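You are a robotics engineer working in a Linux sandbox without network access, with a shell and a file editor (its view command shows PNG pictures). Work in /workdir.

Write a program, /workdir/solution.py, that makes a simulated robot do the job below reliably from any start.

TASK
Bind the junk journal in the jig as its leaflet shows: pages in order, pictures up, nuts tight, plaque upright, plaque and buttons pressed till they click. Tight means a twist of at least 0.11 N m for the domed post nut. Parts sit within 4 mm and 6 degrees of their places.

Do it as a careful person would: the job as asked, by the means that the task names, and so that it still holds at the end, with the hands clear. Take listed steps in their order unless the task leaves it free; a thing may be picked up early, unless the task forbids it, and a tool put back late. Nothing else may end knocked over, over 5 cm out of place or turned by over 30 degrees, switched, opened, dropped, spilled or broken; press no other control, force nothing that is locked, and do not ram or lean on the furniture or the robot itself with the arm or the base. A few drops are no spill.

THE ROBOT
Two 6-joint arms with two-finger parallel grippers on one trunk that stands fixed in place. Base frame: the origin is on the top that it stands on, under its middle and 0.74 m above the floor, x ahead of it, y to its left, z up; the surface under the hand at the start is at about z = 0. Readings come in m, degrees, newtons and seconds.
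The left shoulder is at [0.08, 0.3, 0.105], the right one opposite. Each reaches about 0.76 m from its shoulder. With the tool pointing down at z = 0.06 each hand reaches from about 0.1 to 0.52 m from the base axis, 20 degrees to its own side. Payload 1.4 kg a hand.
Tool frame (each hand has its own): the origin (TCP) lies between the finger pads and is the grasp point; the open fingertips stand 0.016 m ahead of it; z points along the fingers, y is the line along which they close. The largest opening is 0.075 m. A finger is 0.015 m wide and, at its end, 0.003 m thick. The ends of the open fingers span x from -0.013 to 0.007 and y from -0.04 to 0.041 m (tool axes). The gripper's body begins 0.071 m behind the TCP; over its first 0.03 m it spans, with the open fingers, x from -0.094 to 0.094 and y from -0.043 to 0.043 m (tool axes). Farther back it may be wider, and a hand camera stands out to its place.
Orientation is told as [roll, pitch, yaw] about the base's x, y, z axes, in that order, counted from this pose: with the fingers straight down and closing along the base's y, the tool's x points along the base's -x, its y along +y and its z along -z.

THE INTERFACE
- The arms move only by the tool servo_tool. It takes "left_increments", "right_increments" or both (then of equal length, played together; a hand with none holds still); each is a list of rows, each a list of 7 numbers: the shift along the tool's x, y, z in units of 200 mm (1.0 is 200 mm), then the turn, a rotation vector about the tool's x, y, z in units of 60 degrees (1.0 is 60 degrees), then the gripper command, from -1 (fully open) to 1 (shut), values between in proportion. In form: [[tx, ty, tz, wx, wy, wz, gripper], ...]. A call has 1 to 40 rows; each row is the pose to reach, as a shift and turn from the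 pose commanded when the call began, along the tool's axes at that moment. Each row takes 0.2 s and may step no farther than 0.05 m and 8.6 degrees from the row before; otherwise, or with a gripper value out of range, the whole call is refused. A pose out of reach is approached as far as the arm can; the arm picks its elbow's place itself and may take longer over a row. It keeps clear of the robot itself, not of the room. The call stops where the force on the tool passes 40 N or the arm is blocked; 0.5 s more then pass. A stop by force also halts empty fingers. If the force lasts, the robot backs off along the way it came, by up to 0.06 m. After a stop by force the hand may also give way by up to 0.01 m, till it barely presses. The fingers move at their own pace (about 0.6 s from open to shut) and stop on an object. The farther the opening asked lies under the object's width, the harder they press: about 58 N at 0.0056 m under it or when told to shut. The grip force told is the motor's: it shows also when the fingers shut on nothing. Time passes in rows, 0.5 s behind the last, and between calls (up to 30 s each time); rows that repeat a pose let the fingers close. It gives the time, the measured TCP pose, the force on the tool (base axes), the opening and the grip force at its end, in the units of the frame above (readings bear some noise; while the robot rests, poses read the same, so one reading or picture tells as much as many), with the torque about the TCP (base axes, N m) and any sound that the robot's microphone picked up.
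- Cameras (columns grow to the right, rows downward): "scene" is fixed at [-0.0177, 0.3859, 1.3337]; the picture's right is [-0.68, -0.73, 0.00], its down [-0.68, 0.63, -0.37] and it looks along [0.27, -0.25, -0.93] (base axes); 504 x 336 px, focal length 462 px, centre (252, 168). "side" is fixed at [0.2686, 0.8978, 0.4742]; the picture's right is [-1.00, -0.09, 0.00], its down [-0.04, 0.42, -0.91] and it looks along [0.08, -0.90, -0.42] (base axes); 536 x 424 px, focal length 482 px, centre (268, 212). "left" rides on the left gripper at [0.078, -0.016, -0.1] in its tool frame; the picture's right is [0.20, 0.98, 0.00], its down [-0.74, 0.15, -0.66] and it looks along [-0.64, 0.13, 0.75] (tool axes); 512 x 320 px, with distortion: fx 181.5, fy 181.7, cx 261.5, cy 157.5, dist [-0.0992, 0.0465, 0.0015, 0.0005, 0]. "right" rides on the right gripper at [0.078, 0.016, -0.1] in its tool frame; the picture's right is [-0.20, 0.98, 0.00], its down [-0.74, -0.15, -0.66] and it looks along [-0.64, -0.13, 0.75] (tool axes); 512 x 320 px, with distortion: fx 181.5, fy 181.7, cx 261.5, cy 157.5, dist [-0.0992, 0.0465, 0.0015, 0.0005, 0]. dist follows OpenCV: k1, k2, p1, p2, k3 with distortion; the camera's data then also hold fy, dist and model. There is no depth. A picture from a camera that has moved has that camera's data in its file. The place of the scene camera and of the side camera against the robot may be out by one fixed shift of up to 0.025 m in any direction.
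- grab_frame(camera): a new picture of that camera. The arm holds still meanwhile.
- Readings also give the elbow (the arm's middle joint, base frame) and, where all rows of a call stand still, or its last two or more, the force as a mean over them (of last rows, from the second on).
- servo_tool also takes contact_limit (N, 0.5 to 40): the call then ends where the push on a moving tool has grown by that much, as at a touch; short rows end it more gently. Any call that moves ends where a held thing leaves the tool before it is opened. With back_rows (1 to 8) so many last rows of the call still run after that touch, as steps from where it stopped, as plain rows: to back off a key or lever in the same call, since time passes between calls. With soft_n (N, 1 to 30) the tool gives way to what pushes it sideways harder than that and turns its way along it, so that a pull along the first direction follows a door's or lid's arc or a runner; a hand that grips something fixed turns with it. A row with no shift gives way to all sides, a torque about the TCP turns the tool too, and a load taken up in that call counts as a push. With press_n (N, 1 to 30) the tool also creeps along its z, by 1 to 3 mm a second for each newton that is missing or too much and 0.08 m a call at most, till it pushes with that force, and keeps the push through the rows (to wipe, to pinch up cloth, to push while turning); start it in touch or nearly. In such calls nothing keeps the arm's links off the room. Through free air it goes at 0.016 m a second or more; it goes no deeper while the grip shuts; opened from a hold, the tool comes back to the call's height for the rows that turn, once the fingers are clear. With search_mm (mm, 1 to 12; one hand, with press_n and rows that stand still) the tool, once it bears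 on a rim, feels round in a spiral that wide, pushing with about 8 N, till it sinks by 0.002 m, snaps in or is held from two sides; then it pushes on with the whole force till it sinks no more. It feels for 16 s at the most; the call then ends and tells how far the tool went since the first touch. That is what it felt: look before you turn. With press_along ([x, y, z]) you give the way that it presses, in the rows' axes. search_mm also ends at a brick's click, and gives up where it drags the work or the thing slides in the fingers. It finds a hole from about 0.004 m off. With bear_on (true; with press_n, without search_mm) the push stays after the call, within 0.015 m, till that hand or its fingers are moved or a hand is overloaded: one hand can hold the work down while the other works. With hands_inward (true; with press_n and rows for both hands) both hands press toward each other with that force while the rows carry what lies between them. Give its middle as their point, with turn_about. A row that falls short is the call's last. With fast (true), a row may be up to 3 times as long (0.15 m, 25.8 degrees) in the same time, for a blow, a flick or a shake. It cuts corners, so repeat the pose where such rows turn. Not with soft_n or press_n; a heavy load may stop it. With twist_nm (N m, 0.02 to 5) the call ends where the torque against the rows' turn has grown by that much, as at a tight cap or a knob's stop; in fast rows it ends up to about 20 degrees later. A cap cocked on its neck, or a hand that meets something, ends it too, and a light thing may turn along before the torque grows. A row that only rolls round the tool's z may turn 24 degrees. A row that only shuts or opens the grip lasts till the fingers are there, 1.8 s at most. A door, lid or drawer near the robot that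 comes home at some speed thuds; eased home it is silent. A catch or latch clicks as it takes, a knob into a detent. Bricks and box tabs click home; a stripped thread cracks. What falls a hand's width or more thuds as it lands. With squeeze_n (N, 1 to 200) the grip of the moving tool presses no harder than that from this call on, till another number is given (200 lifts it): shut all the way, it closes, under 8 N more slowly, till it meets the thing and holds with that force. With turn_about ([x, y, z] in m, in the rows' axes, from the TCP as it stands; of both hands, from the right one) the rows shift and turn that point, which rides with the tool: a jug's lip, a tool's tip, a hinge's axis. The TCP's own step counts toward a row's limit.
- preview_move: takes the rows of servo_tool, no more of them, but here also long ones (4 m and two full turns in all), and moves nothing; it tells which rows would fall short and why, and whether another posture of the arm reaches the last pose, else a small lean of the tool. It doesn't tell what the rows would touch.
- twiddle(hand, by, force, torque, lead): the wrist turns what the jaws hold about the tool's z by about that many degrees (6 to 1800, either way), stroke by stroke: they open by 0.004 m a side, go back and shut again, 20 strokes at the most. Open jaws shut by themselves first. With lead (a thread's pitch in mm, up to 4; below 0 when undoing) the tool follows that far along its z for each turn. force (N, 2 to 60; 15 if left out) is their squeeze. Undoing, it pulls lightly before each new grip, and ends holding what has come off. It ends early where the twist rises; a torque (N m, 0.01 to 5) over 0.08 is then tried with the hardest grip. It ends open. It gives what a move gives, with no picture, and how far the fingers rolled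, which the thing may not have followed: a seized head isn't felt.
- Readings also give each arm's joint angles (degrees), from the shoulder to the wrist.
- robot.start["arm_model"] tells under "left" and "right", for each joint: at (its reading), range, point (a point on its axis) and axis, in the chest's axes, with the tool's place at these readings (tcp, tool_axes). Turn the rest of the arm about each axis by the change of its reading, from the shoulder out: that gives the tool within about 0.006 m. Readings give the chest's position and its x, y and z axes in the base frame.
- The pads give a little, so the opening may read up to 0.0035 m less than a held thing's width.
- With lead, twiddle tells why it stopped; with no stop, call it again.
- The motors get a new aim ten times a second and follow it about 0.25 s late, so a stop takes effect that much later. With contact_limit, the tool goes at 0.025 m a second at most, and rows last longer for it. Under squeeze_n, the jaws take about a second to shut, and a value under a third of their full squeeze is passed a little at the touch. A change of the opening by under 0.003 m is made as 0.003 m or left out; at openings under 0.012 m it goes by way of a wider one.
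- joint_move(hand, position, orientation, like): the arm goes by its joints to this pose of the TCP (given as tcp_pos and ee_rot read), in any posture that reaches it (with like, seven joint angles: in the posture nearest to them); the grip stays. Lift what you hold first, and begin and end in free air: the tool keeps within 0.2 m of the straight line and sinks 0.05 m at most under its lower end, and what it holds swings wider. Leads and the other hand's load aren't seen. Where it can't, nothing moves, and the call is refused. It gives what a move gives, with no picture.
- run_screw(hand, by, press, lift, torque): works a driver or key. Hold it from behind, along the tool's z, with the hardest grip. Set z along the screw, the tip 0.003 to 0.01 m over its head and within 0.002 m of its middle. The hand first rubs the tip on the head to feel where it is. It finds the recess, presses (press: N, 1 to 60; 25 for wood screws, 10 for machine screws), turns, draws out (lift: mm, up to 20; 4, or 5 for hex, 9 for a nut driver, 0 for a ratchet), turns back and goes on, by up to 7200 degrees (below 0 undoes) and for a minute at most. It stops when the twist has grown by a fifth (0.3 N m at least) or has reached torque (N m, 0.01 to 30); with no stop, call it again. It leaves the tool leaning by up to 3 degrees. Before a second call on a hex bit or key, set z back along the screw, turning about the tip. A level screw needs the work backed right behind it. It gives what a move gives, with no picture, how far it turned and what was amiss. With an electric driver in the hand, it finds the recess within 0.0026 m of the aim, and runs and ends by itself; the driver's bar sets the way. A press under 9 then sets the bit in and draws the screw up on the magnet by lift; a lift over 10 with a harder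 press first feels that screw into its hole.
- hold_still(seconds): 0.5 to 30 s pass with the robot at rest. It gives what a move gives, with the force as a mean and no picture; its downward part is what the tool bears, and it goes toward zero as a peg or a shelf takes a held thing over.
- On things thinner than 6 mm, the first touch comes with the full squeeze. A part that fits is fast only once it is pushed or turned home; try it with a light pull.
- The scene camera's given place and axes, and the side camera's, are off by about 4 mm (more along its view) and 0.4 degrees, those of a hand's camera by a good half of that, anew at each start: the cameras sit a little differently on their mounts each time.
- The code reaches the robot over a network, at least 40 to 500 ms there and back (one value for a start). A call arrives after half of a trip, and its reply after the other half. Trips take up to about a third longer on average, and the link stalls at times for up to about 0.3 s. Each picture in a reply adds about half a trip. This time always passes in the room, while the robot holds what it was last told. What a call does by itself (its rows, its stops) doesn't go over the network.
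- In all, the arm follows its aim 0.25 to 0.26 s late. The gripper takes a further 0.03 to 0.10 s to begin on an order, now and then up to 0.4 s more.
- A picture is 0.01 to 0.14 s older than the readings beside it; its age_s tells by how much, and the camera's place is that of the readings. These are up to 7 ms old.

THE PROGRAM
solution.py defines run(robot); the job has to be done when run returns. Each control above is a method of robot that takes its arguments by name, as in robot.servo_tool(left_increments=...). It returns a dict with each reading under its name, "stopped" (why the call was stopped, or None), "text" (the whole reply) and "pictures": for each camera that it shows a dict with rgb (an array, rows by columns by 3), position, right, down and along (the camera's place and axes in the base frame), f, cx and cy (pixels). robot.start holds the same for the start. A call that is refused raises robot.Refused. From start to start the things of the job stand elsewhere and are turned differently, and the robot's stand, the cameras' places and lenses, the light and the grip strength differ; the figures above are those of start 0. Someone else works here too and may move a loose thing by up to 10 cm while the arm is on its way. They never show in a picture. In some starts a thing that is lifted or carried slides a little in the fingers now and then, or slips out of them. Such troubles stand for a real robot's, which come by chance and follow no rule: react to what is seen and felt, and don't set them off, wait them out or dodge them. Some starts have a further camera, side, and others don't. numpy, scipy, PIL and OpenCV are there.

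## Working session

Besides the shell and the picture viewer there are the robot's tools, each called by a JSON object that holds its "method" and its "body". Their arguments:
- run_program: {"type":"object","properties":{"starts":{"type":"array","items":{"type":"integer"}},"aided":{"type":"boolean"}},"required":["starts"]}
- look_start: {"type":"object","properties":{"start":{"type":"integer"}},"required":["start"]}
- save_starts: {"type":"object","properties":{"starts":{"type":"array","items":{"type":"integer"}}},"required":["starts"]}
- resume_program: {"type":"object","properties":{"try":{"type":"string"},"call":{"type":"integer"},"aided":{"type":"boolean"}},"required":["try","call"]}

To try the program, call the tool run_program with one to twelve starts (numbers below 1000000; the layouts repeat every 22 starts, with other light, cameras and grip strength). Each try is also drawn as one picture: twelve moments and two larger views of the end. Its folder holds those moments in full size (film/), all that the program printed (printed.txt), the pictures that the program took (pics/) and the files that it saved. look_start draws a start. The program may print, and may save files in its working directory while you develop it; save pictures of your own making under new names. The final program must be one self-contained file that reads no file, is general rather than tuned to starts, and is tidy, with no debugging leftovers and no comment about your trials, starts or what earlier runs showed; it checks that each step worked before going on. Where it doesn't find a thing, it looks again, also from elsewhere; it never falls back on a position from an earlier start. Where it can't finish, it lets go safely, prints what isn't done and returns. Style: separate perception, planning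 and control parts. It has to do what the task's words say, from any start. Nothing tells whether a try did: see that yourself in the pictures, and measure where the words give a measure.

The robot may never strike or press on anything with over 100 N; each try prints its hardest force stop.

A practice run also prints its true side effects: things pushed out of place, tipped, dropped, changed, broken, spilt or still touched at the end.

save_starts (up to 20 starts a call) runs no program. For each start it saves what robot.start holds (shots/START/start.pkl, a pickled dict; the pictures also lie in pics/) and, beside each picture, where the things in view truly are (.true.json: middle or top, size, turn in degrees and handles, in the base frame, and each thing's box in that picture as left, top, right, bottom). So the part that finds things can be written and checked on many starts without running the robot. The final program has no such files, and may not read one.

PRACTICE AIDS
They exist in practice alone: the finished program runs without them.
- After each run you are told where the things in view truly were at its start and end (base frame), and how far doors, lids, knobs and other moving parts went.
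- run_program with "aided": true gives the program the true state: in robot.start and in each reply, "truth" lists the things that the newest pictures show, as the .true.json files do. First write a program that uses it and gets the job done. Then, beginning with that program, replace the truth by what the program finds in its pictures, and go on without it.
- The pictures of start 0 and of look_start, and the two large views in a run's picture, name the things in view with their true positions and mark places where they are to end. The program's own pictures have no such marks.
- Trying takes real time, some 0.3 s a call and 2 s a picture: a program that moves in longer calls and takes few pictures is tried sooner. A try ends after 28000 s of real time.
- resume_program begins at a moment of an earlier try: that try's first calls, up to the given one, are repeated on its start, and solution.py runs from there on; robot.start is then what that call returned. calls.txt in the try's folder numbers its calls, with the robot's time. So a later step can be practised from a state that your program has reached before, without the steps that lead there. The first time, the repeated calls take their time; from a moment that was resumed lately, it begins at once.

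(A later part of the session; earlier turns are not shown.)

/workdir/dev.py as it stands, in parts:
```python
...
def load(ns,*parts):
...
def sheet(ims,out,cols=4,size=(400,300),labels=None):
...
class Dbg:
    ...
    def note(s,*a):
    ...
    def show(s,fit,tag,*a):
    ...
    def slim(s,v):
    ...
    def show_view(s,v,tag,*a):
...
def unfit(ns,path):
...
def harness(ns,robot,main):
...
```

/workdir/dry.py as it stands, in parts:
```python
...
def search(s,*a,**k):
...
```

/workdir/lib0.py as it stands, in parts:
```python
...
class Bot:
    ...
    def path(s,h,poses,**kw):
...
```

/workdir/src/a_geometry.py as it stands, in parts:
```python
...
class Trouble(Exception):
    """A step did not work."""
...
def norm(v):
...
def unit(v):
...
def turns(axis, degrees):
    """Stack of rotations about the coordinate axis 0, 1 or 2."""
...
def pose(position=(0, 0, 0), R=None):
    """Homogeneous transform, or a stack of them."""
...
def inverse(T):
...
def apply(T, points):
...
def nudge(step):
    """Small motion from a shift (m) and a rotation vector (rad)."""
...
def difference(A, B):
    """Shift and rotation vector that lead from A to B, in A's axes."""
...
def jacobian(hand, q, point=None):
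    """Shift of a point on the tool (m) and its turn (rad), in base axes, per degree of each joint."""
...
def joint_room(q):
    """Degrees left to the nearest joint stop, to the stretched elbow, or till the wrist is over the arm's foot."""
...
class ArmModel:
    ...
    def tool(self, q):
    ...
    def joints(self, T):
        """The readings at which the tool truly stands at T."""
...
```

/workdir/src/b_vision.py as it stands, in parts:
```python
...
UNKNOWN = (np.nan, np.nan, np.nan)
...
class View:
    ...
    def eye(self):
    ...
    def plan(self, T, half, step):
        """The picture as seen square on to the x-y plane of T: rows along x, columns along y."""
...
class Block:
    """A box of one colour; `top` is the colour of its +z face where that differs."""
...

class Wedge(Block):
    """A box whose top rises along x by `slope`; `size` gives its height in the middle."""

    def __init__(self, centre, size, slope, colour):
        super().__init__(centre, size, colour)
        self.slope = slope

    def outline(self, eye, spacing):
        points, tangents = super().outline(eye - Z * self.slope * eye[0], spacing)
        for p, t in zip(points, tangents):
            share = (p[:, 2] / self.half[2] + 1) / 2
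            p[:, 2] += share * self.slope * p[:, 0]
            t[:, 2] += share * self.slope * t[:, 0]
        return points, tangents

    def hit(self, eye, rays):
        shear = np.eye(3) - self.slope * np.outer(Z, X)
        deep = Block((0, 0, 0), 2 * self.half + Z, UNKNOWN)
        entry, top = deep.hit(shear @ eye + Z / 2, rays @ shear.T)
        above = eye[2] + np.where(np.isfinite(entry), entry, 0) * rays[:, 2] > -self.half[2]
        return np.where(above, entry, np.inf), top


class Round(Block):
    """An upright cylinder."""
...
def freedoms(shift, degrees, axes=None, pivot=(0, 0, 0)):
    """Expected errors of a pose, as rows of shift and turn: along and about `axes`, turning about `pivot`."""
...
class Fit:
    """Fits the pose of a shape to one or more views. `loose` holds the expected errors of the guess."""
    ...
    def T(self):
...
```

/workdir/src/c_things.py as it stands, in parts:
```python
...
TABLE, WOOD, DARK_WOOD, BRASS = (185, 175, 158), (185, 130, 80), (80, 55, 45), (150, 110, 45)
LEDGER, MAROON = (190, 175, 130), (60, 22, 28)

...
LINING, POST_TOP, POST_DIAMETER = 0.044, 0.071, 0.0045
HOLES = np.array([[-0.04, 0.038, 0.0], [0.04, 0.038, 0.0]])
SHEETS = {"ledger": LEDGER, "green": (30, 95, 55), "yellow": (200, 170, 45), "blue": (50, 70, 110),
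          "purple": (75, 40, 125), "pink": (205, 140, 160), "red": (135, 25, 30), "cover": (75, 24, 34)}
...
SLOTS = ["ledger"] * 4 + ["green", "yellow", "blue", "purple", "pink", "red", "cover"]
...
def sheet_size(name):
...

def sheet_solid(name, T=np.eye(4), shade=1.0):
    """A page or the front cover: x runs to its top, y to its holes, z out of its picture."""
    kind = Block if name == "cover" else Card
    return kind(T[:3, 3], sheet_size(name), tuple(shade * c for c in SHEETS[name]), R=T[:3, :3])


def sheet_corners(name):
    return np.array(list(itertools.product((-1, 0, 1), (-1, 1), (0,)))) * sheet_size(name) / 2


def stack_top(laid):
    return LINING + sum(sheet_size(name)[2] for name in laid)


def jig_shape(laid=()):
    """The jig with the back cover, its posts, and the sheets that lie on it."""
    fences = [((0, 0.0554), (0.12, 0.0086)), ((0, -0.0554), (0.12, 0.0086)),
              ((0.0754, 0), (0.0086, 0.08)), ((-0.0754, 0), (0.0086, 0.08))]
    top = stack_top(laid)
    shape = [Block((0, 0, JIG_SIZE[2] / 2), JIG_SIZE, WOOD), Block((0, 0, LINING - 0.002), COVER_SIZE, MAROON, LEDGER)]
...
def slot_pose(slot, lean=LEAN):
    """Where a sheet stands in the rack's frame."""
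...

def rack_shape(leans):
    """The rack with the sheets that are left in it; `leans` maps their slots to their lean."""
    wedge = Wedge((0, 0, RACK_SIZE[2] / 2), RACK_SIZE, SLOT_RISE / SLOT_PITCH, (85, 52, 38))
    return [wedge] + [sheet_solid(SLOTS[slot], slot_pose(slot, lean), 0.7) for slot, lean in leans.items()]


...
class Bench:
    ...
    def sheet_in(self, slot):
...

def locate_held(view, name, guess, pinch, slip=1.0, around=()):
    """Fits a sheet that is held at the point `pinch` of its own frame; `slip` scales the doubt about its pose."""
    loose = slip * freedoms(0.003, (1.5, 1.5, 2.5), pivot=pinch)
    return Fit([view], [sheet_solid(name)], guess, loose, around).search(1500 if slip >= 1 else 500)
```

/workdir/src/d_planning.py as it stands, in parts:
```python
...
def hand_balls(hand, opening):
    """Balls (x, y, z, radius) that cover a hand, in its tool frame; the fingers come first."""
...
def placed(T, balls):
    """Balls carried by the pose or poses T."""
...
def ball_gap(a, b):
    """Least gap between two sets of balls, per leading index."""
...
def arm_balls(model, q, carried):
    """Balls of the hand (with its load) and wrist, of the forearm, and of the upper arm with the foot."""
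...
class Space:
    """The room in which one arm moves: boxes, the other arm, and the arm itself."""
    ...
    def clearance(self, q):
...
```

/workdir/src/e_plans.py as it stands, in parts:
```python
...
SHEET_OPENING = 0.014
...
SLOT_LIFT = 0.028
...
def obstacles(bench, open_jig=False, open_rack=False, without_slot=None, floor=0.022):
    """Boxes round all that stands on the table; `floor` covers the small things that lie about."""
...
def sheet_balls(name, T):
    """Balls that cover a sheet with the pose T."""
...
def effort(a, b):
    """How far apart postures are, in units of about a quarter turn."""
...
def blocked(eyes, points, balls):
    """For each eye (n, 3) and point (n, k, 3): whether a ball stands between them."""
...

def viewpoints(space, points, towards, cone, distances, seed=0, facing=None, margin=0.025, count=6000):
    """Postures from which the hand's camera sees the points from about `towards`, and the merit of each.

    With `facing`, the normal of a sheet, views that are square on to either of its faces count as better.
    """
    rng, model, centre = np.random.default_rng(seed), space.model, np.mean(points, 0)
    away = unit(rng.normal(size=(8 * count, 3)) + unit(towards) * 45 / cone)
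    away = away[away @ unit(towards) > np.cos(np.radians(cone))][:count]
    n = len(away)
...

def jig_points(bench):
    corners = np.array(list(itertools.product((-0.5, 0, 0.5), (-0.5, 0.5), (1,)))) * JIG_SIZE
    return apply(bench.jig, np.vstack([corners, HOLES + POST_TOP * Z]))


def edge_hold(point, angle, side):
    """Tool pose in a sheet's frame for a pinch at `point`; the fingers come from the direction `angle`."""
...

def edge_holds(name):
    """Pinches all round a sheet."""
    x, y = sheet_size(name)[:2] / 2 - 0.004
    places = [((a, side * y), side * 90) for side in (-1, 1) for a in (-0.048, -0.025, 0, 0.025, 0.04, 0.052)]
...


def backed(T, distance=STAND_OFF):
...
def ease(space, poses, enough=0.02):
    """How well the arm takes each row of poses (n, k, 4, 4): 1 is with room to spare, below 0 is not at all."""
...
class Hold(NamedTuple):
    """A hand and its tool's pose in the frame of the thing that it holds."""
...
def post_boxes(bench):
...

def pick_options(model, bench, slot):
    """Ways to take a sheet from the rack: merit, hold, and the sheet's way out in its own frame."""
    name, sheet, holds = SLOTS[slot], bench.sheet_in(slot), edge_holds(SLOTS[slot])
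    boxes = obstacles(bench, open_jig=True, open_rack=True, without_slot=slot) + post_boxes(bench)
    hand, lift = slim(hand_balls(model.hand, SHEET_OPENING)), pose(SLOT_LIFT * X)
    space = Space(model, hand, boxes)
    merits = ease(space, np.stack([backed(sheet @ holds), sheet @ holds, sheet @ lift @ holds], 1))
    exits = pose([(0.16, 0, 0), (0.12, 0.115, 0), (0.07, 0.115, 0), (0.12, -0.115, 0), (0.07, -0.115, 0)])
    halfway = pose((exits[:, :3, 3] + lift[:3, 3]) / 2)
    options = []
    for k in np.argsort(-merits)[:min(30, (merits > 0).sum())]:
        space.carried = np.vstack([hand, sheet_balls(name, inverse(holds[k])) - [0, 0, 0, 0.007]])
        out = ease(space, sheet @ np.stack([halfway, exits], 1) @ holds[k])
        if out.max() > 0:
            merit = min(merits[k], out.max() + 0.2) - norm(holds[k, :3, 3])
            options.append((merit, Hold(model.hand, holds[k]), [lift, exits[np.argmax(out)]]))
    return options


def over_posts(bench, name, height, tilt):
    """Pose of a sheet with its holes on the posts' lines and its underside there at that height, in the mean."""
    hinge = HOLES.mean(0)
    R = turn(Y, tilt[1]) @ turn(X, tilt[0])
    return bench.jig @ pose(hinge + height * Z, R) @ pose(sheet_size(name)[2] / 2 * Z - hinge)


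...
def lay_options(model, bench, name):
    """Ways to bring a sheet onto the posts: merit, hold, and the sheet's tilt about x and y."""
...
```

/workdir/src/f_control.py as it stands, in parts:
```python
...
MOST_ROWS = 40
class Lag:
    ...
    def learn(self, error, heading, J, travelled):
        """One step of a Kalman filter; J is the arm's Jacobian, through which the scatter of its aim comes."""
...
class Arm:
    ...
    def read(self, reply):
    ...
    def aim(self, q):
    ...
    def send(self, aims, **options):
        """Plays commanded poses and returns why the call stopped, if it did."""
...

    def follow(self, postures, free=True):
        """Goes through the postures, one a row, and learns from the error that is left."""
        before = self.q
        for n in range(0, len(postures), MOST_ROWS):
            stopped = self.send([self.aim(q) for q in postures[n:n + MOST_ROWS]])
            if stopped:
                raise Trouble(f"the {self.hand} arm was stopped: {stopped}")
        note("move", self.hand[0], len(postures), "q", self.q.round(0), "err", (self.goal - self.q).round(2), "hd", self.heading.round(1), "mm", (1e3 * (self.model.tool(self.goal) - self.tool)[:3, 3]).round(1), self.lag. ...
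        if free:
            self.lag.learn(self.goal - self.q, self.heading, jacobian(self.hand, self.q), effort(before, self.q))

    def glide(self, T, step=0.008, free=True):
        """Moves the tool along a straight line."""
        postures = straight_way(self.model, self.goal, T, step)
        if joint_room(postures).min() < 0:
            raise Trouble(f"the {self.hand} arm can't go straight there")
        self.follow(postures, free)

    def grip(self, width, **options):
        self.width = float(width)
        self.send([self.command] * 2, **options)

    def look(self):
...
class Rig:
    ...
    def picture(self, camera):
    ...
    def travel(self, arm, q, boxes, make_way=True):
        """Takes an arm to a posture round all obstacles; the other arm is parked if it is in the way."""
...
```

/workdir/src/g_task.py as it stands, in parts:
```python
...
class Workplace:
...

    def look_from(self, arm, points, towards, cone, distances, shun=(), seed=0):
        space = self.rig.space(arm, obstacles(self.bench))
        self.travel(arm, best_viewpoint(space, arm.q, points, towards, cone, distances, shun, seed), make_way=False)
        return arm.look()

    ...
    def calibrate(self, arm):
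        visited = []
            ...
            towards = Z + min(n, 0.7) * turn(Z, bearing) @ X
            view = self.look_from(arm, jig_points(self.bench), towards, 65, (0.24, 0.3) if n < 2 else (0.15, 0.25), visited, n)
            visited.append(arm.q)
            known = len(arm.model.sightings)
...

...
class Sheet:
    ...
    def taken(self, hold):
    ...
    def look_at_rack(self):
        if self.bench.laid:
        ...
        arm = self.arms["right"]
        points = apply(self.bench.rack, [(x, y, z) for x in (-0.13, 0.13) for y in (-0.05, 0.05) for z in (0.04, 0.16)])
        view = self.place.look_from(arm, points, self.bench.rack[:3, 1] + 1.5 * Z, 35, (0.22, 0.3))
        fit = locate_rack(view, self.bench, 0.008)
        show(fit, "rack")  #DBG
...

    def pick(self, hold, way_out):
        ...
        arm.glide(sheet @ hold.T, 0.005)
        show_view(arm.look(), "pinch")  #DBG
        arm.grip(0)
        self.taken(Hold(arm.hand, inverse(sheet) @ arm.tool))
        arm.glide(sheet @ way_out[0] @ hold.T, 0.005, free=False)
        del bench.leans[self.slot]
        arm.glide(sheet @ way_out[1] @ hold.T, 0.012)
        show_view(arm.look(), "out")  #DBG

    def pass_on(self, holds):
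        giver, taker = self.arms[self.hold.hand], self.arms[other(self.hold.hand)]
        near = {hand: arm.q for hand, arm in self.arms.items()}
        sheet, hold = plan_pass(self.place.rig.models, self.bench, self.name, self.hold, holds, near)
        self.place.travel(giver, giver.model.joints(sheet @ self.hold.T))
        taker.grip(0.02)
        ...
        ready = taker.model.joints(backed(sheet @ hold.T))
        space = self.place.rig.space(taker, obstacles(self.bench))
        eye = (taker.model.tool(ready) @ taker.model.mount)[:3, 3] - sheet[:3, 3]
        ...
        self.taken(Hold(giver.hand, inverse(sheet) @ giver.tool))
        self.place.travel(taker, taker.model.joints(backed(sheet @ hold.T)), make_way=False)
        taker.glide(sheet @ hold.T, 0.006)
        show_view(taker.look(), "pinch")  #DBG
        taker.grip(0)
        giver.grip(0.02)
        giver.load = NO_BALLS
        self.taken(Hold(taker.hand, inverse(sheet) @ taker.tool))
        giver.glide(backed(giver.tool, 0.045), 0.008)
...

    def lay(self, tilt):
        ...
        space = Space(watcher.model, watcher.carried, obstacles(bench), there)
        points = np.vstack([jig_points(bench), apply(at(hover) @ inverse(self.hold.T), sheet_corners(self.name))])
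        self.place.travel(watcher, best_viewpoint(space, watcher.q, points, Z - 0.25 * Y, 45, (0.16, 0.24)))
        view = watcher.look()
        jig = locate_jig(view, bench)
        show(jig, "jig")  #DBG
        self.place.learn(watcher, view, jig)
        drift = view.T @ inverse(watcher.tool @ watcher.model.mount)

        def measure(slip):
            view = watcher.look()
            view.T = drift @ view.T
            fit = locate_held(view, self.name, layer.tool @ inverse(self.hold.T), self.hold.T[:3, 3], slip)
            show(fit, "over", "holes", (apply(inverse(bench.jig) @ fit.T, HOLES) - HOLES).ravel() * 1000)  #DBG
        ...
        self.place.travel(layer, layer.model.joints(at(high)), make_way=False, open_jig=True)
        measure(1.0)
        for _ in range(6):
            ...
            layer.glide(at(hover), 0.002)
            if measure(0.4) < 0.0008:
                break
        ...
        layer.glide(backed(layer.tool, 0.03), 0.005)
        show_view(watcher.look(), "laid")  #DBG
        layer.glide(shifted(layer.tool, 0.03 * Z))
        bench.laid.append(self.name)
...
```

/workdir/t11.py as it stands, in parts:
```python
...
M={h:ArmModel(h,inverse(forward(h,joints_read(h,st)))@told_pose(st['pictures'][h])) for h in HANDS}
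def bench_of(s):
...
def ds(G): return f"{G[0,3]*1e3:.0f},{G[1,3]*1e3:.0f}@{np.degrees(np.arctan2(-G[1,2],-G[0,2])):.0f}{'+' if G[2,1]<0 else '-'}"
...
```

View /workdir/v/a.png

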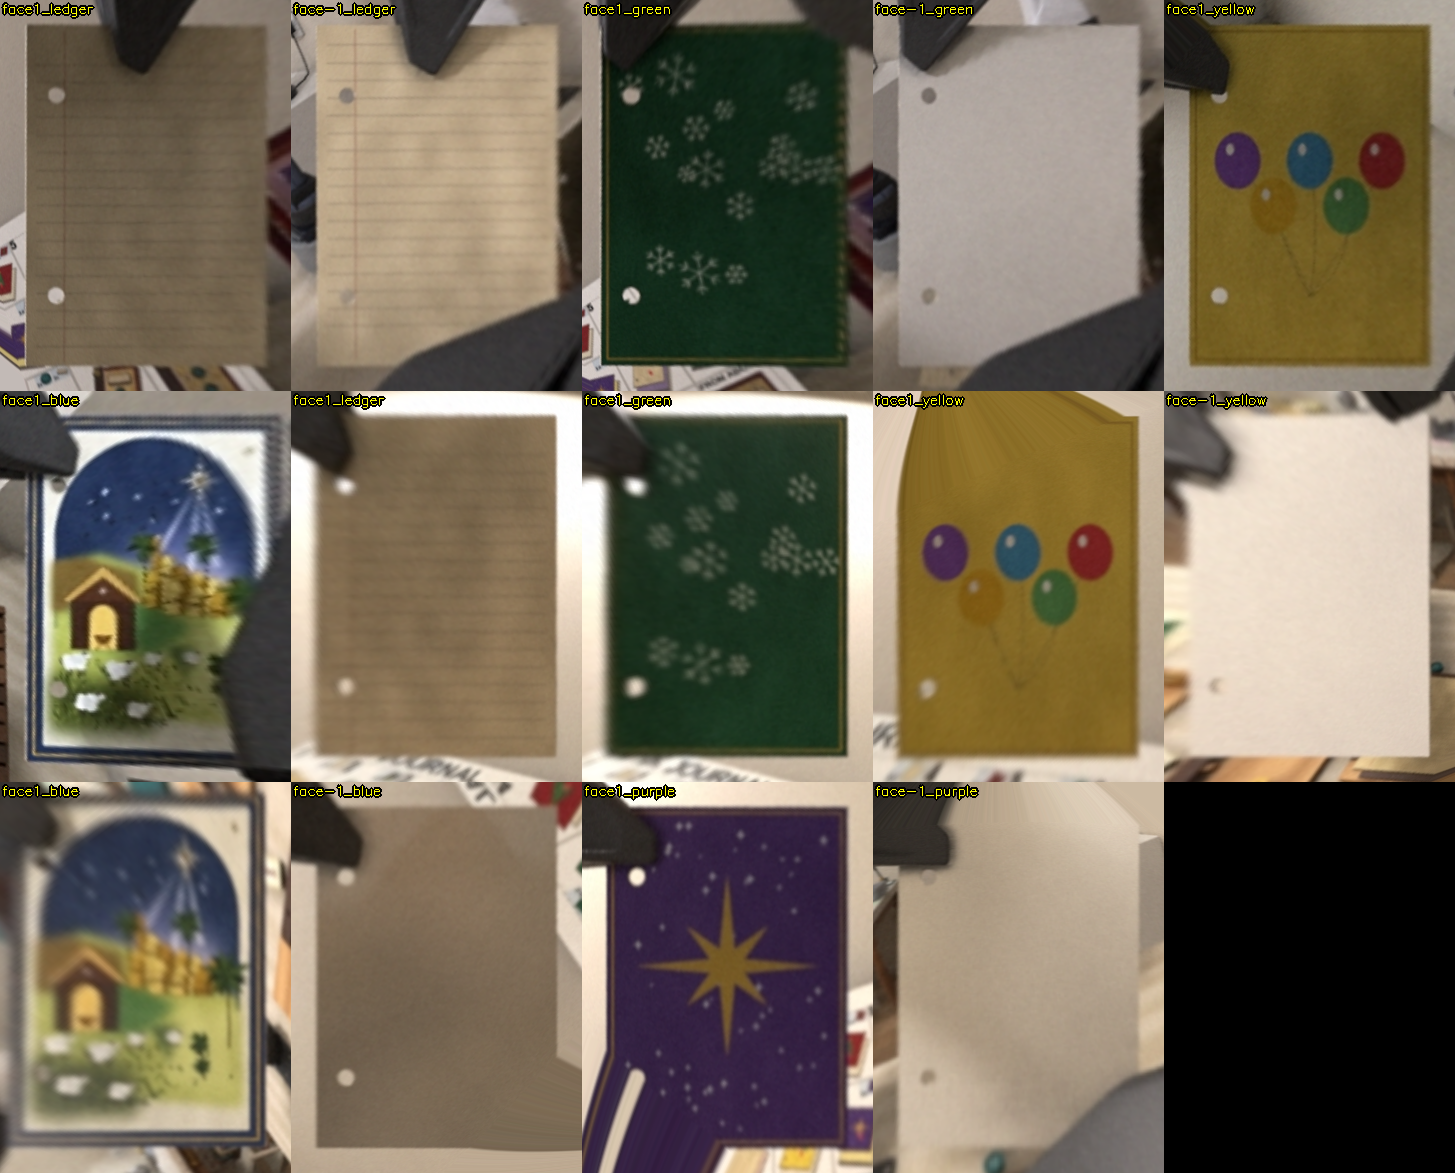

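```bash
cd /workdir; python - <<'EOF'
p='/workdir/src/b_vision.py';s=open(p).read()
s=s.replace('''class Wedge(Block):''','''class Frame(Card):
    """A light line that is printed round a rectangle."""

    def hit(self, eye, rays):
        return np.full(len(rays), np.inf), np.zeros(len(rays), bool)

    def outline(self, eye, spacing):
        return super().outline(eye, spacing) if eye[2] > 0 else ([], [])


class Wedge(Block):''')
open(p,'w').write(s)
p='/workdir/src/c_things.py';s=open(p).read()
a=s.index('def sheet_solid');b=s.index('def sheet_corners')
s=s[:a]+'''def sheet_solid(name, T=np.eye(4), shade=1.0):
    """A page or the front cover: x runs to its top, y to its holes, z out of its picture."""
    kind, back = (Block, SHEETS[name]) if name == "cover" else (Card, LEDGER if name == "ledger" else CARD)
    return kind(T[:3, 3], sheet_size(name), shade * np.array(back), tuple(shade * c for c in SHEETS[name]), T[:3, :3])


def sheet_shape(name):
    """A sheet with its holes and the border that is printed on it."""
    size = sheet_size(name)
    face = size[2] / 2 * Z
    shape = [sheet_solid(name)] + [Round(hole + side * face, 0.0062, 2e-5, UNKNOWN) for hole in HOLES for side in (-1, 1)]
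    if name not in ("ledger", "yellow", "cover"):
        shape.append(Frame(face, (size - 0.0054) * [1, 1, 0], UNKNOWN))
    if name == "blue":
        shape.append(Block(face, (*(size[:2] - 0.0125), 1e-5), CARD))
    return shape


'''+s[b:]
s=s.replace("LEDGER, MAROON = (190, 175, 130), (60, 22, 28)","LEDGER, CARD, MAROON = (190, 175, 130), (215, 205, 190), (60, 22, 28)")
s=s.replace("Fit([view], [sheet_solid(name)], guess","Fit([view], sheet_shape(name), guess")
open(p,'w').write(s)
EOF
cat > t13.py <<'EOF'
import dev,glob,sys;dev.load(globals())
ims=[];lab=[]
for r,n,name in [('010_start0',n,'blue') for n in (25,26,28,31,32)]+[('011_start0',37,'blue'),('011_start1',38,'blue'),('011_start1',44,'purple'),('011_start1',26,'green'),('010_start0',42,'ledger')]:
    f=dev.unfit(globals(),f'runs/{r}/f/{n:03d}.pkl');g=locate_held(f.views[0],name,f.guess,(0,.04,0),1)
    print(n,round(g.match,2),(difference(f.T,g.T)[:3]*1e3).round(1),np.degrees(difference(f.T,g.T)[3:]).round(1))
    im,ok,_=g.views[0].plan(g.T,(.078,.058),.0004);im=np.ascontiguousarray(im[::-1,::-1,::-1].astype(np.uint8))
    for e in g.edges:
        for p,s in zip(e.local,g.support): cv2.circle(im,(int(round(145-p[1]/.0004)),int(round(195-p[0]/.0004))),0,(0,255,0) if s>.3 else (0,0,255),-1)
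    ims.append(im);lab.append(n)
dev.sheet(ims,'v/a.png',5,(291,391),lab)
EOF
python t13.py
```

```text
25 0.54 [ 0.4 -5.8  3.3] [-0.  -1.1 -0.7]
26 0.53 [ 0.9 -5.2  3.7] [ 0.2 -1.3 -0.8]
28 0.54 [ 0.7 -2.7 -1.6] [-1.2 -0.9 -0.6]
31 0.54 [ 1.6 -2.4 -2. ] [-1.1 -0.4 -0.3]
32 0.53 [ 1.8 -2.3 -2. ] [-1.  -0.1 -0.3]
37 0.53 [-1.   0.9  2.8] [-1.7  1.2 -1.1]
38 0.51 [ 0.1 -0.5  0.6] [-0.3  0.4  0.2]
44 0.47 [-0.1 -0.1  0.2] [ 0.2 -0.1  0.1]
26 0.46 [-0.1 -0.2  0. ] [ 0.1 -0.1 -0. ]
42 0.52 [ 0.  -1.5 -0.6] [ 1.3  0.5 -0.9]
```

View /workdir/v/a.png

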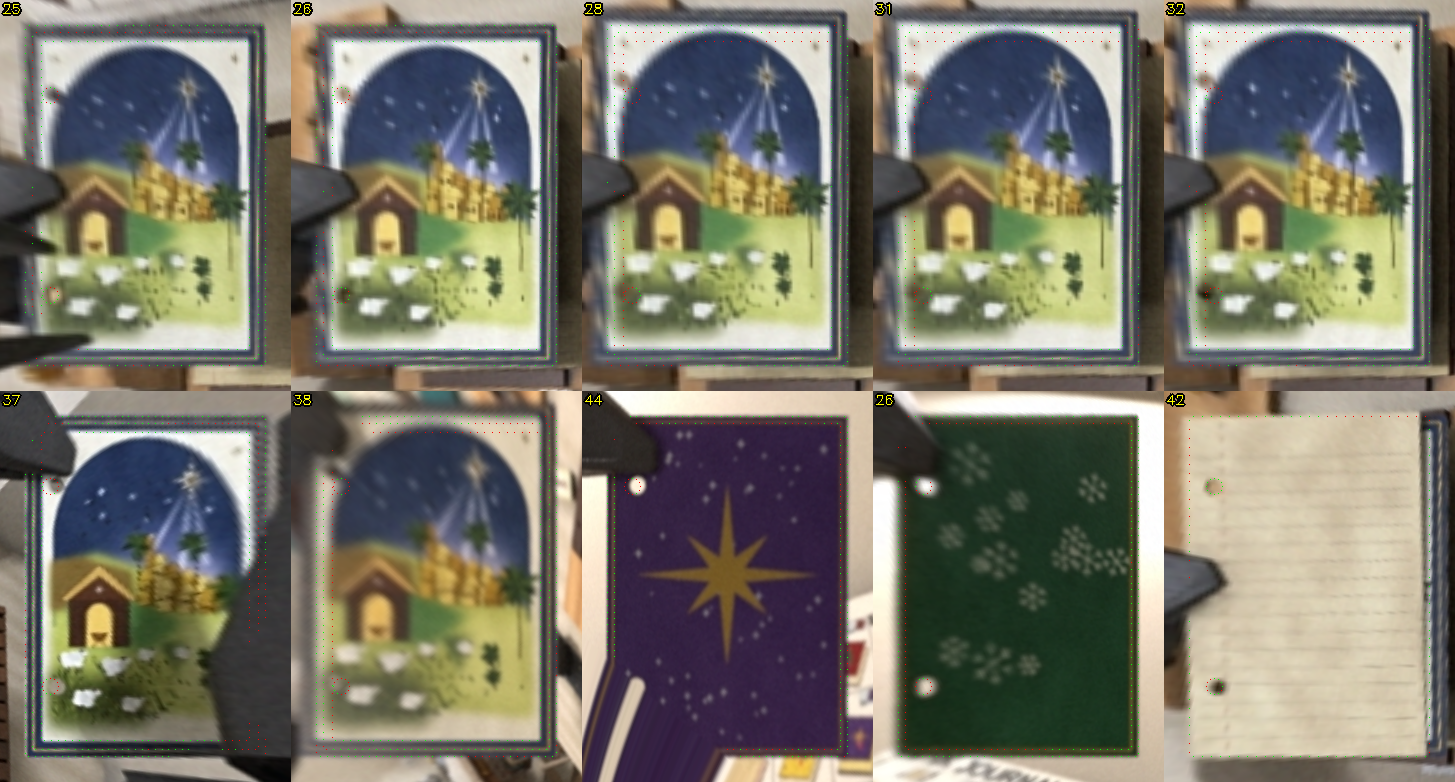

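```bash
cd /workdir; cat > t14.py <<'EOF'
from t11 import *
import t11;globals().update(vars(t11))
for s in (0,1,2,5,7,11,13,14,15):
    b=bench_of(s);lay=max(lay_options(M['left'],b,'blue'),key=lambda o:o[0]);W,tilt=lay[1:]
    at=lambda z:over_posts(b,'blue',z,tilt)@W.T
    there=np.vstack([np.vstack(arm_balls(M['left'],M['left'].joints(at(z)),hand_balls('left',.02))) for z in (.075,.1)])
    sp=Space(M['right'],hand_balls('right',.0),obstacles(b),there);pts=apply(over_posts(b,'blue',.075,tilt),np.vstack([sheet_corners('blue')[[0,1,2,4,5]],HOLES]));H=pts[-2:].mean(0)
    Q=[];
    for seed in range(6):
      for cone in(25,45):
        q,m=viewpoints(sp,pts,Z,cone,(.14,.3),seed,count=20000);Q.append(q)
    q=np.vstack(Q);C=M['right'].tool(q)@M['right'].mount;eyes=C[:,:3,3]
    loc=(pts-eyes[:,None])@C[:,:3,:3];seen=(np.abs(loc[...,:2])<loc[...,2:]*[1.35,.85]).all(-1)&~blocked(np.zeros((len(q),3)),loc,placed(inverse(M['right'].mount),sp.carried))&~blocked(eyes,np.broadcast_to(pts,(len(q),)+pts.shape),there)
    ok=seen.all(1);d=np.linalg.norm(eyes-H,axis=1);a=np.degrees(np.arccos((eyes-H)[:,2]/d));o=''
    for dm in(.18,.22,.3):
        k=ok&(d<dm)
        if k.any(): i=np.where(k)[0][a[k].argmin()];o+=f' | d{d[i]:.2f} a{a[i]:.0f} {q[i].round(0)}'
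    print(s,ds(W.T),M['left'].joints(at(.07)).round(0),o)
EOF
python t14.py
```

```text
0 -0,44@120+ [-12.   9. 162. -55.  20.  60.]  | d0.17 a3 [ 49.  40.  56.  71.  79. 111.] | d0.21 a2 [ 47.  38.  56.  50.  81. 103.] | d0.26 a1 [ 48.  37.  47.  61.  77. 108.]
1 -4,44@90+ [ 15.   2. 165. -42.  18.  56.]  | d0.16 a2 [ 49.  18.  90.  81.  66. 109.] | d0.21 a2 [ 50.   3. 104.  37.  82. 104.] | d0.23 a1 [48. 17. 82. 60. 66. 85.]
2 -0,44@120+ [-14.   8. 162. -52.  19.  58.]  | d0.17 a3 [ 49.  40.  55.  71.  79. 112.] | d0.21 a2 [ 48.  39.  55.  50.  81. 103.] | d0.26 a1 [ 49.  38.  46.  61.  77. 109.]
5 -0,44@120+ [-13.   8. 163. -54.  19.  59.]  | d0.17 a3 [ 49.  39.  56.  71.  79. 112.] | d0.21 a2 [ 48.  38.  56.  49.  81. 103.] | d0.26 a1 [ 48.  37.  47.  61.  77. 109.]
7 4,44@90- [ 58.  38. 117. -54.  59. -96.]  | d0.16 a1 [-12.   0. 110.  70.  72.  65.] | d0.16 a1 [-12.   0. 110.  70.  72.  65.] | d0.16 a1 [-12.   0. 110.  70.  72.  65.]
11 -1,44@110+ [-16.   0. 156.   2.  10.  19.]  | d0.15 a5 [ 55.  24.  90.  27.  88. 110.] | d0.21 a2 [ 53.  29.  70.  44.  84. 107.] | d0.22 a2 [ 53.  29.  64.  58.  81. 109.]
13 -3,44@100+ [  9.  16. 150. -49.  22.  63.]  | d0.15 a5 [ 40.  16. 102.  25.  78.  98.] | d0.20 a4 [39. 19. 81. 54. 81. 92.] | d0.26 a1 [ 39.  18.  75.  54.  72. 100.]
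14 4,44@90- [ 49.  28. 137. -62.  49. -99.]  | d0.16 a1 [  9.  -1. 111.  63.  74.  86.] | d0.16 a1 [  9.  -1. 111.  63.  74.  86.] | d0.16 a1 [  9.  -1. 111.  63.  74.  86.]
15 4,44@90- [ 57.  38. 117. -53.  58. -96.]  | d0.16 a1 [-11.   2. 109.  69.  72.  66.] | d0.16 a1 [-11.   2. 109.  69.  72.  66.] | d0.16 a1 [-11.   2. 109.  69.  72.  66.]
```

```bash
cd /workdir; python - <<'EOF'
p='/workdir/src/e_plans.py';s=open(p).read()
a=s.index('def viewpoints');b=s.index('def jig_points')
s=s[:a]+'''class Sight(NamedTuple):
    """What a camera should see, and from where: within `cone` degrees of the line `towards` from the first point."""
    points: np.ndarray
    towards: np.ndarray
    cone: float
    distances: tuple


def viewpoints(space, sight, seed, margin=0.025, count=8000):
    """Postures from which the hand's camera has about that sight, and the merit of each."""
    rng, model, points, towards = np.random.default_rng(seed), space.model, sight.points, unit(sight.towards)
    slant = rng.uniform(0, 1, count) ** 0.7 * rng.choice([1, 1, 2], count)
    tips = np.radians(np.minimum(sight.cone * slant, 100))[:, None]
    away = np.cos(tips) * towards + np.sin(tips) * unit(np.cross(towards, rng.normal(size=(count, 3))))
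    distance = rng.uniform(*sight.distances, count)
    eyes = points[0] + away * distance[:, None]
    along = unit(points.mean(0) - eyes)
    across = unit(np.cross(along, rng.normal(size=(count, 3))))
    axes = np.stack([across, np.cross(along, across), along], -1)
    cameras = pose(eyes, axes @ turns(0, -rng.uniform(-5, 30, count)) @ turns(1, rng.uniform(-40, 40, count)))
    q = model.joints(cameras @ inverse(model.mount))
    merit = np.minimum(joint_room(q), 12) / 40 - 0.5 * slant ** 2 - 0.8 * np.log(distance / sight.distances[0])
    q, cameras, merit = (part[joint_room(q) > 3] for part in (q, cameras, merit))
    local = (points - cameras[:, None, :3, 3]) @ cameras[:, :3, :3]
    seen = (np.abs(local[..., :2]) < local[..., 2:] * [1.35, 0.85]).all(-1)
    seen &= ~blocked(np.zeros((len(q), 3)), local, placed(inverse(model.mount), space.carried))
    best = np.argsort(-merit - 4 * seen.mean(1) - seen[:, 0])[:500]
    q, eyes, seen, merit = q[best], cameras[best, :3, 3], seen[best], merit[best]
    if space.other_balls is not None:
        seen &= ~blocked(eyes, np.broadcast_to(points, seen.shape + (3,)), space.other_balls)
    free = space.clearance(q) > margin
    return q[free], (merit + 4 * seen.mean(1) + seen[:, 0])[free]


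def best_viewpoint(space, near, sights, shun=(), seed=0):
    """A good posture for one of the sights, near the posture `near` and unlike those in `shun`."""
    q, merit = (np.concatenate(part) for part in zip(*(viewpoints(space, sight, seed) for sight in sights)))
    if not len(q):
        raise Trouble(f"the {space.model.hand} hand finds no place to look from")
    merit = merit - 0.25 * effort(q, near)
    if len(shun):
        merit += 2 * np.minimum(effort(q[:, None], np.array(shun)).min(1), 0.6)
    return q[np.argmax(merit)]


'''+s[b:]
s=s.replace("return apply(bench.jig, np.vstack([corners, HOLES + POST_TOP * Z]))","return apply(bench.jig, np.vstack([LINING * Z, corners, HOLES + POST_TOP * Z]))")
a=s.index('def pick_options');b=s.index('def over_posts')
s=s[:a]+'''def pick_options(model, bench, slot):
    """Ways to take a sheet from the rack: merit, hold, and where the sheet leaves to, from upright in its slot."""
    name, sheet, holds = SLOTS[slot], bench.sheet_in(slot), edge_holds(SLOTS[slot])
    boxes = obstacles(bench, open_jig=True, open_rack=True, without_slot=slot) + post_boxes(bench)
    hand, upright = slim(hand_balls(model.hand, SHEET_OPENING)), bench.rack @ upright_in(slot)
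    space, lift = Space(model, hand, boxes), pose(SLOT_LIFT * X)
    merits = ease(space, np.stack([backed(sheet @ holds), sheet @ holds], 1))
    space.carried = slim(hand_balls(model.hand, 0))
    merits = np.minimum(merits, ease(space, np.stack([upright @ holds, upright @ lift @ holds], 1), 0.008))
    exits = pose([(0.16, 0, 0), (0.12, 0.115, 0), (0.07, 0.115, 0), (0.12, -0.115, 0), (0.07, -0.115, 0)])
    halfway = pose((exits[:, :3, 3] + lift[:3, 3]) / 2)
    merits -= 0.4 * (ball_gap(placed(holds, FINGER_BALLS), np.c_[HOLES, [0.003, 0.003]]) < 0)
    options = []
    for k in np.argsort(-merits)[:min(30, (merits > 0).sum())]:
        space.carried = np.vstack([slim(hand_balls(model.hand, 0)), sheet_balls(name, inverse(holds[k])) - [0, 0, 0, 0.009]])
        out = ease(space, upright @ np.stack([halfway, exits], 1) @ holds[k], 0.008)
        if out.max() > 0:
            merit = min(merits[k], out.max() + 0.2) - norm(holds[k, :3, 3])
            options.append((merit, Hold(model.hand, holds[k]), exits[np.argmax(out)]))
    return options


'''.replace("    merits -= 0.4 * (ball_gap(placed(holds, FINGER_BALLS), np.c_[HOLES, [0.003, 0.003]]) < 0)\n","")+s[b:]
s=s.replace('''def edge_holds(name):''','''def clamped(T):
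    """A measured pinch, put back into the sheet's plane, where the fingers keep it."""
    return edge_hold(T[:2, 3], np.degrees(np.arctan2(-T[1, 2], -T[0, 2])), -np.sign(T[2, 1]))


def edge_holds(name):''')
open(p,'w').write(s)

p='/workdir/src/c_things.py';s=open(p).read()
s=s.replace('''def rack_shape(leans):''','''def upright_in(slot):
    """Where a sheet stands free of both walls of its slot."""
    return pose(0.001 * X) @ slot_pose(slot, 0.0)


def rack_shape(leans):''')
a=s.index('def locate_held')
s=s[:a]+'''def locate_held(view, name, guess, pinch, slip, doubt, around=()):
    """Fits a sheet held at `pinch` (its own frame), which may have slid by `slip`; the hand's place is in `doubt`."""
    loose = freedoms((slip, slip, doubt), (400 * doubt, 400 * doubt, 700 * slip), pivot=pinch)
    return Fit([view], sheet_shape(name), guess, loose, around).search(1500 if slip > 0.002 else 600)
'''
open(p,'w').write(s)

p='/workdir/src/f_control.py';s=open(p).read()
a=s.index('    def follow');b=s.index('    def glide')
s=s[:a]+'''    def follow(self, postures, free=True):
        """Goes through the postures, one a row, and learns from the error that is left in free air."""
        before, aims = self.q, [self.command]
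        for q in postures:
            origin = aims[-1]
            d = difference(origin, self.aim(q))
            count = int(max(norm(d[:3]) / 0.048, np.degrees(norm(d[3:])) / 8.3)) + 1
            aims += [origin @ nudge(d * n / count) for n in range(1, count + 1)]
        for n in range(1, len(aims), MOST_ROWS):
            stopped = self.send(aims[n:n + MOST_ROWS])
            if stopped:
                raise Trouble(f"the {self.hand} arm was stopped: {stopped}")
        note("move", self.hand[0], len(postures), "q", self.q.round(0), "err", (self.goal - self.q).round(2), "hd", self.heading.round(1), "mm", (1e3 * (self.model.tool(self.goal) - self.tool)[:3, 3]).round(1), self.lag.x.round(2))  #DBG
        if free and norm(self.shortfall) < 0.012:
            self.lag.learn(self.goal - self.q, self.heading, jacobian(self.hand, self.q), effort(before, self.q))

    @property
    def shortfall(self):
        """The way from where the tool is to where it was sent."""
        return (self.model.tool(self.goal) - self.tool)[:3, 3]

'''+s[b:]
open(p,'w').write(s)

p='/workdir/src/g_task.py';s=open(p).read()
s=s.replace('''    def look_from(self, arm, points, towards, cone, distances, shun=(), seed=0):
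        space = self.rig.space(arm, obstacles(self.bench))
        self.travel(arm, best_viewpoint(space, arm.q, points, towards, cone, distances, shun, seed), make_way=False)
''','''    def look_from(self, arm, sights, near=None, shun=(), seed=0):
        space = self.rig.space(arm, obstacles(self.bench))
        self.travel(arm, best_viewpoint(space, arm.q if near is None else near, sights, shun, seed), make_way=False)
''')
s=s.replace('''            view = self.look_from(arm, jig_points(self.bench), towards, 65, (0.24, 0.3) if n < 2 else (0.15, 0.25), visited, n)
''','''            sight = Sight(jig_points(self.bench), towards, 35, (0.24, 0.3) if n < 2 else (0.16, 0.25))
            view = self.look_from(arm, [sight], shun=visited, seed=n)
''')
s=s.replace('''        points = apply(self.bench.rack, [(x, y, z) for x in (-0.13, 0.13) for y in (-0.05, 0.05) for z in (0.04, 0.16)])
        view = self.place.look_from(arm, points, self.bench.rack[:3, 1] + 1.5 * Z, 35, (0.22, 0.3))
''','''        points = apply(self.bench.rack, [0.1 * Z, *itertools.product((-0.13, 0.13), (-0.05, 0.05), (0.04, 0.16))])
        view = self.place.look_from(arm, [Sight(points, side * self.bench.rack[:3, 1] + 1.5 * Z, 25, (0.22, 0.3)) for side in (-1, 1)])
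''')
a=s.index('        show_view(arm.look(), "pinch")');b=s.index('    def pass_on')
s=s[:a]+'''        arm.grip(0)
        self.taken(Hold(arm.hand, clamped(inverse(sheet) @ arm.tool)))
        upright = rack.T @ upright_in(self.slot)
        arm.glide(upright @ pose(0.002 * X) @ self.hold.T, 0.004, free=False)
        arm.glide(upright @ pose(SLOT_LIFT * X) @ self.hold.T, 0.005, free=False)
        if norm(arm.shortfall) > 0.009:
            raise Trouble(f"the {self.name} sheet sticks in its slot")
        del bench.leans[self.slot]
        arm.glide(upright @ way_out @ self.hold.T, 0.012)
        show_view(arm.look(), "out")  #DBG

'''+s[b:]
a=s.index('        space = self.place.rig.space(taker');b=s.index('        self.place.travel(taker, taker.model.joints(backed')
s=s[:a]+'''        eye = unit((taker.model.tool(ready) @ taker.model.mount - sheet)[:3, 3])
        points = apply(sheet, [0 * Z, *sheet_corners(self.name)])
        view = self.place.look_from(taker, [Sight(points, eye + 1.5 * side * sheet[:3, 2], 25, (0.15, 0.22)) for side in (-1, 1)], ready)
        fit = locate_held(view, self.name, sheet, self.hold.T[:3, 3], 0.004, 0.002)
        show(fit, "held_" + self.name)  #DBG
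        sheet = fit.T
        self.taken(Hold(giver.hand, clamped(inverse(sheet) @ giver.tool)))
'''+s[b:]
s=s.replace('''        show_view(taker.look(), "pinch")  #DBG\n''','')
s=s.replace("self.taken(Hold(taker.hand, inverse(sheet) @ taker.tool))","self.taken(Hold(taker.hand, clamped(inverse(sheet) @ taker.tool)))")
a=s.index('        points = np.vstack([jig_points(bench)');b=s.index('        view = watcher.look()\n        jig =')
s=s[:a]+'''        points = apply(at(hover) @ inverse(self.hold.T), [HOLES.mean(0) - 0.025 * Y, *HOLES, *HOLES, *sheet_corners(self.name)])
        sight = Sight(np.vstack([points, jig_points(bench)]), Z + 0.15 * Y, 12, (0.14, 0.22))
        self.place.travel(watcher, best_viewpoint(space, watcher.q, [sight]))
'''+s[b:]
s=s.replace("layer.tool @ inverse(self.hold.T), self.hold.T[:3, 3], slip)","layer.tool @ inverse(clamped(self.hold.T)), self.hold.T[:3, 3], slip, 0.0012)")
s=s.replace("measure(1.0)","measure(0.004)").replace("measure(0.4)","measure(0.0015)")
s=s.replace('''        show_view(watcher.look(), "laid")  #DBG
''','''        view = watcher.look()
        view.T = drift @ view.T
        flat = over_posts(bench, self.name, stack_top(bench.laid), (0, 0))
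        fit = Fit([view], sheet_shape(self.name), flat, np.vstack([freedoms((0.001, 0.001, 0.001), (0, 0, 0.7)), freedoms(0, (8, 2, 0), pivot=-0.048 * Y)])).search(1000)
        show(fit, "laid", "holes", (apply(inverse(bench.jig) @ fit.T, HOLES) - HOLES).ravel() * 1000)  #DBG
        if apply(fit.T, HOLES)[:, 2].max() > flat[2, 3] + 0.008:
            raise Trouble("not down")
''')
open(p,'w').write(s)
EOF
cat > solution.py <<'EOF'
import os;os.environ['OPENBLAS_NUM_THREADS']='1'
import sys;sys.path.insert(0,'/workdir')
import dev
DEV={'sheets':11}
dev.load(globals());cv2.setNumThreads(1)
main=run
def run(robot): dev.harness(globals(),robot,main)
EOF
python dry.py 0;python dry.py 7; python dry.py 1
```

```text
 "/workdir/src/f_control.py", line 160, in travel
    way = space.route(arm.goal, q)
  File "/workdir/src/d_planning.py", line 103, in route
    way = [start, goal] if open_between(start, goal) else self.grow_trees(start, goal, leg, free)
                                                          ~~~~~~~~~~~~~~~^^^^^^^^^^^^^^^^^^^^^^^^
  File "/workdir/src/d_planning.py", line 154, in grow_trees
    raise Trouble(f"no free way for the {self.model.hand} arm")
Trouble: no free way for the left arm

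calls 435 t 884.3999999999986 cpu 37
calls 445 t 936.2 cpu 38
calls 522 t 1065.2 cpu 46
```

```bash
cd /workdir; grep -v -e '^ ' /tmp/dry_start0/log.txt | tail -9 | cut -c1-120;  grep File /tmp/dry_start0/log.txt | cut -c1-100
```

```text
[429 869s c31] move l 7 q [ 22. -39. 154. -47.  30.   2.] err [-0.01 -0.01  0.01 -0.   -0.01  0.  ] hd [ 1.  1. -1.  1. 
[432 872s c31] move r 6 q [ 20. -20. 118.  31.  18. -54.] err [-0.01  0.   -0.   -0.    0.   -0.  ] hd [-1.   0.8 -1.   
[433 878s c31] move l 25 q [ -0. -20. 100.  65.  90.   0.] err [ 0. -0. -0.  0. -0. -0.] hd [-1.  1.  1.  1. -1.  1.] mm
[434 884s c31] move r 31 q [ 50.  43.  49.  71.  80. 110.] err [-0.01 -0.01  0.    0.   -0.   -0.  ] hd [ 1.  1. -1.  1.
[435 884s c31] #114 jig match 0.99/322 d [0. 0. 0.] [0. 0. 0.]
[435 884s c31] learnt right left over [0. 0.] zero [ 0. -0.  0. -0.  0. -0.] seat [-0. -0.  0.]
[435 884s c37] Traceback (most recent call last):
Trouble: no free way for the left arm

  File "/workdir/dev.py", line 91, in harness
  File "/workdir/src/g_task.py", line 194, in run
  File "/workdir/src/g_task.py", line 81, in bind
  File "/workdir/src/g_task.py", line 167, in lay
  File "/workdir/src/g_task.py", line 14, in travel
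  File "/workdir/src/f_control.py", line 160, in travel
  File "/workdir/src/d_planning.py", line 103, in route
  File "/workdir/src/d_planning.py", line 154, in grow_trees
```

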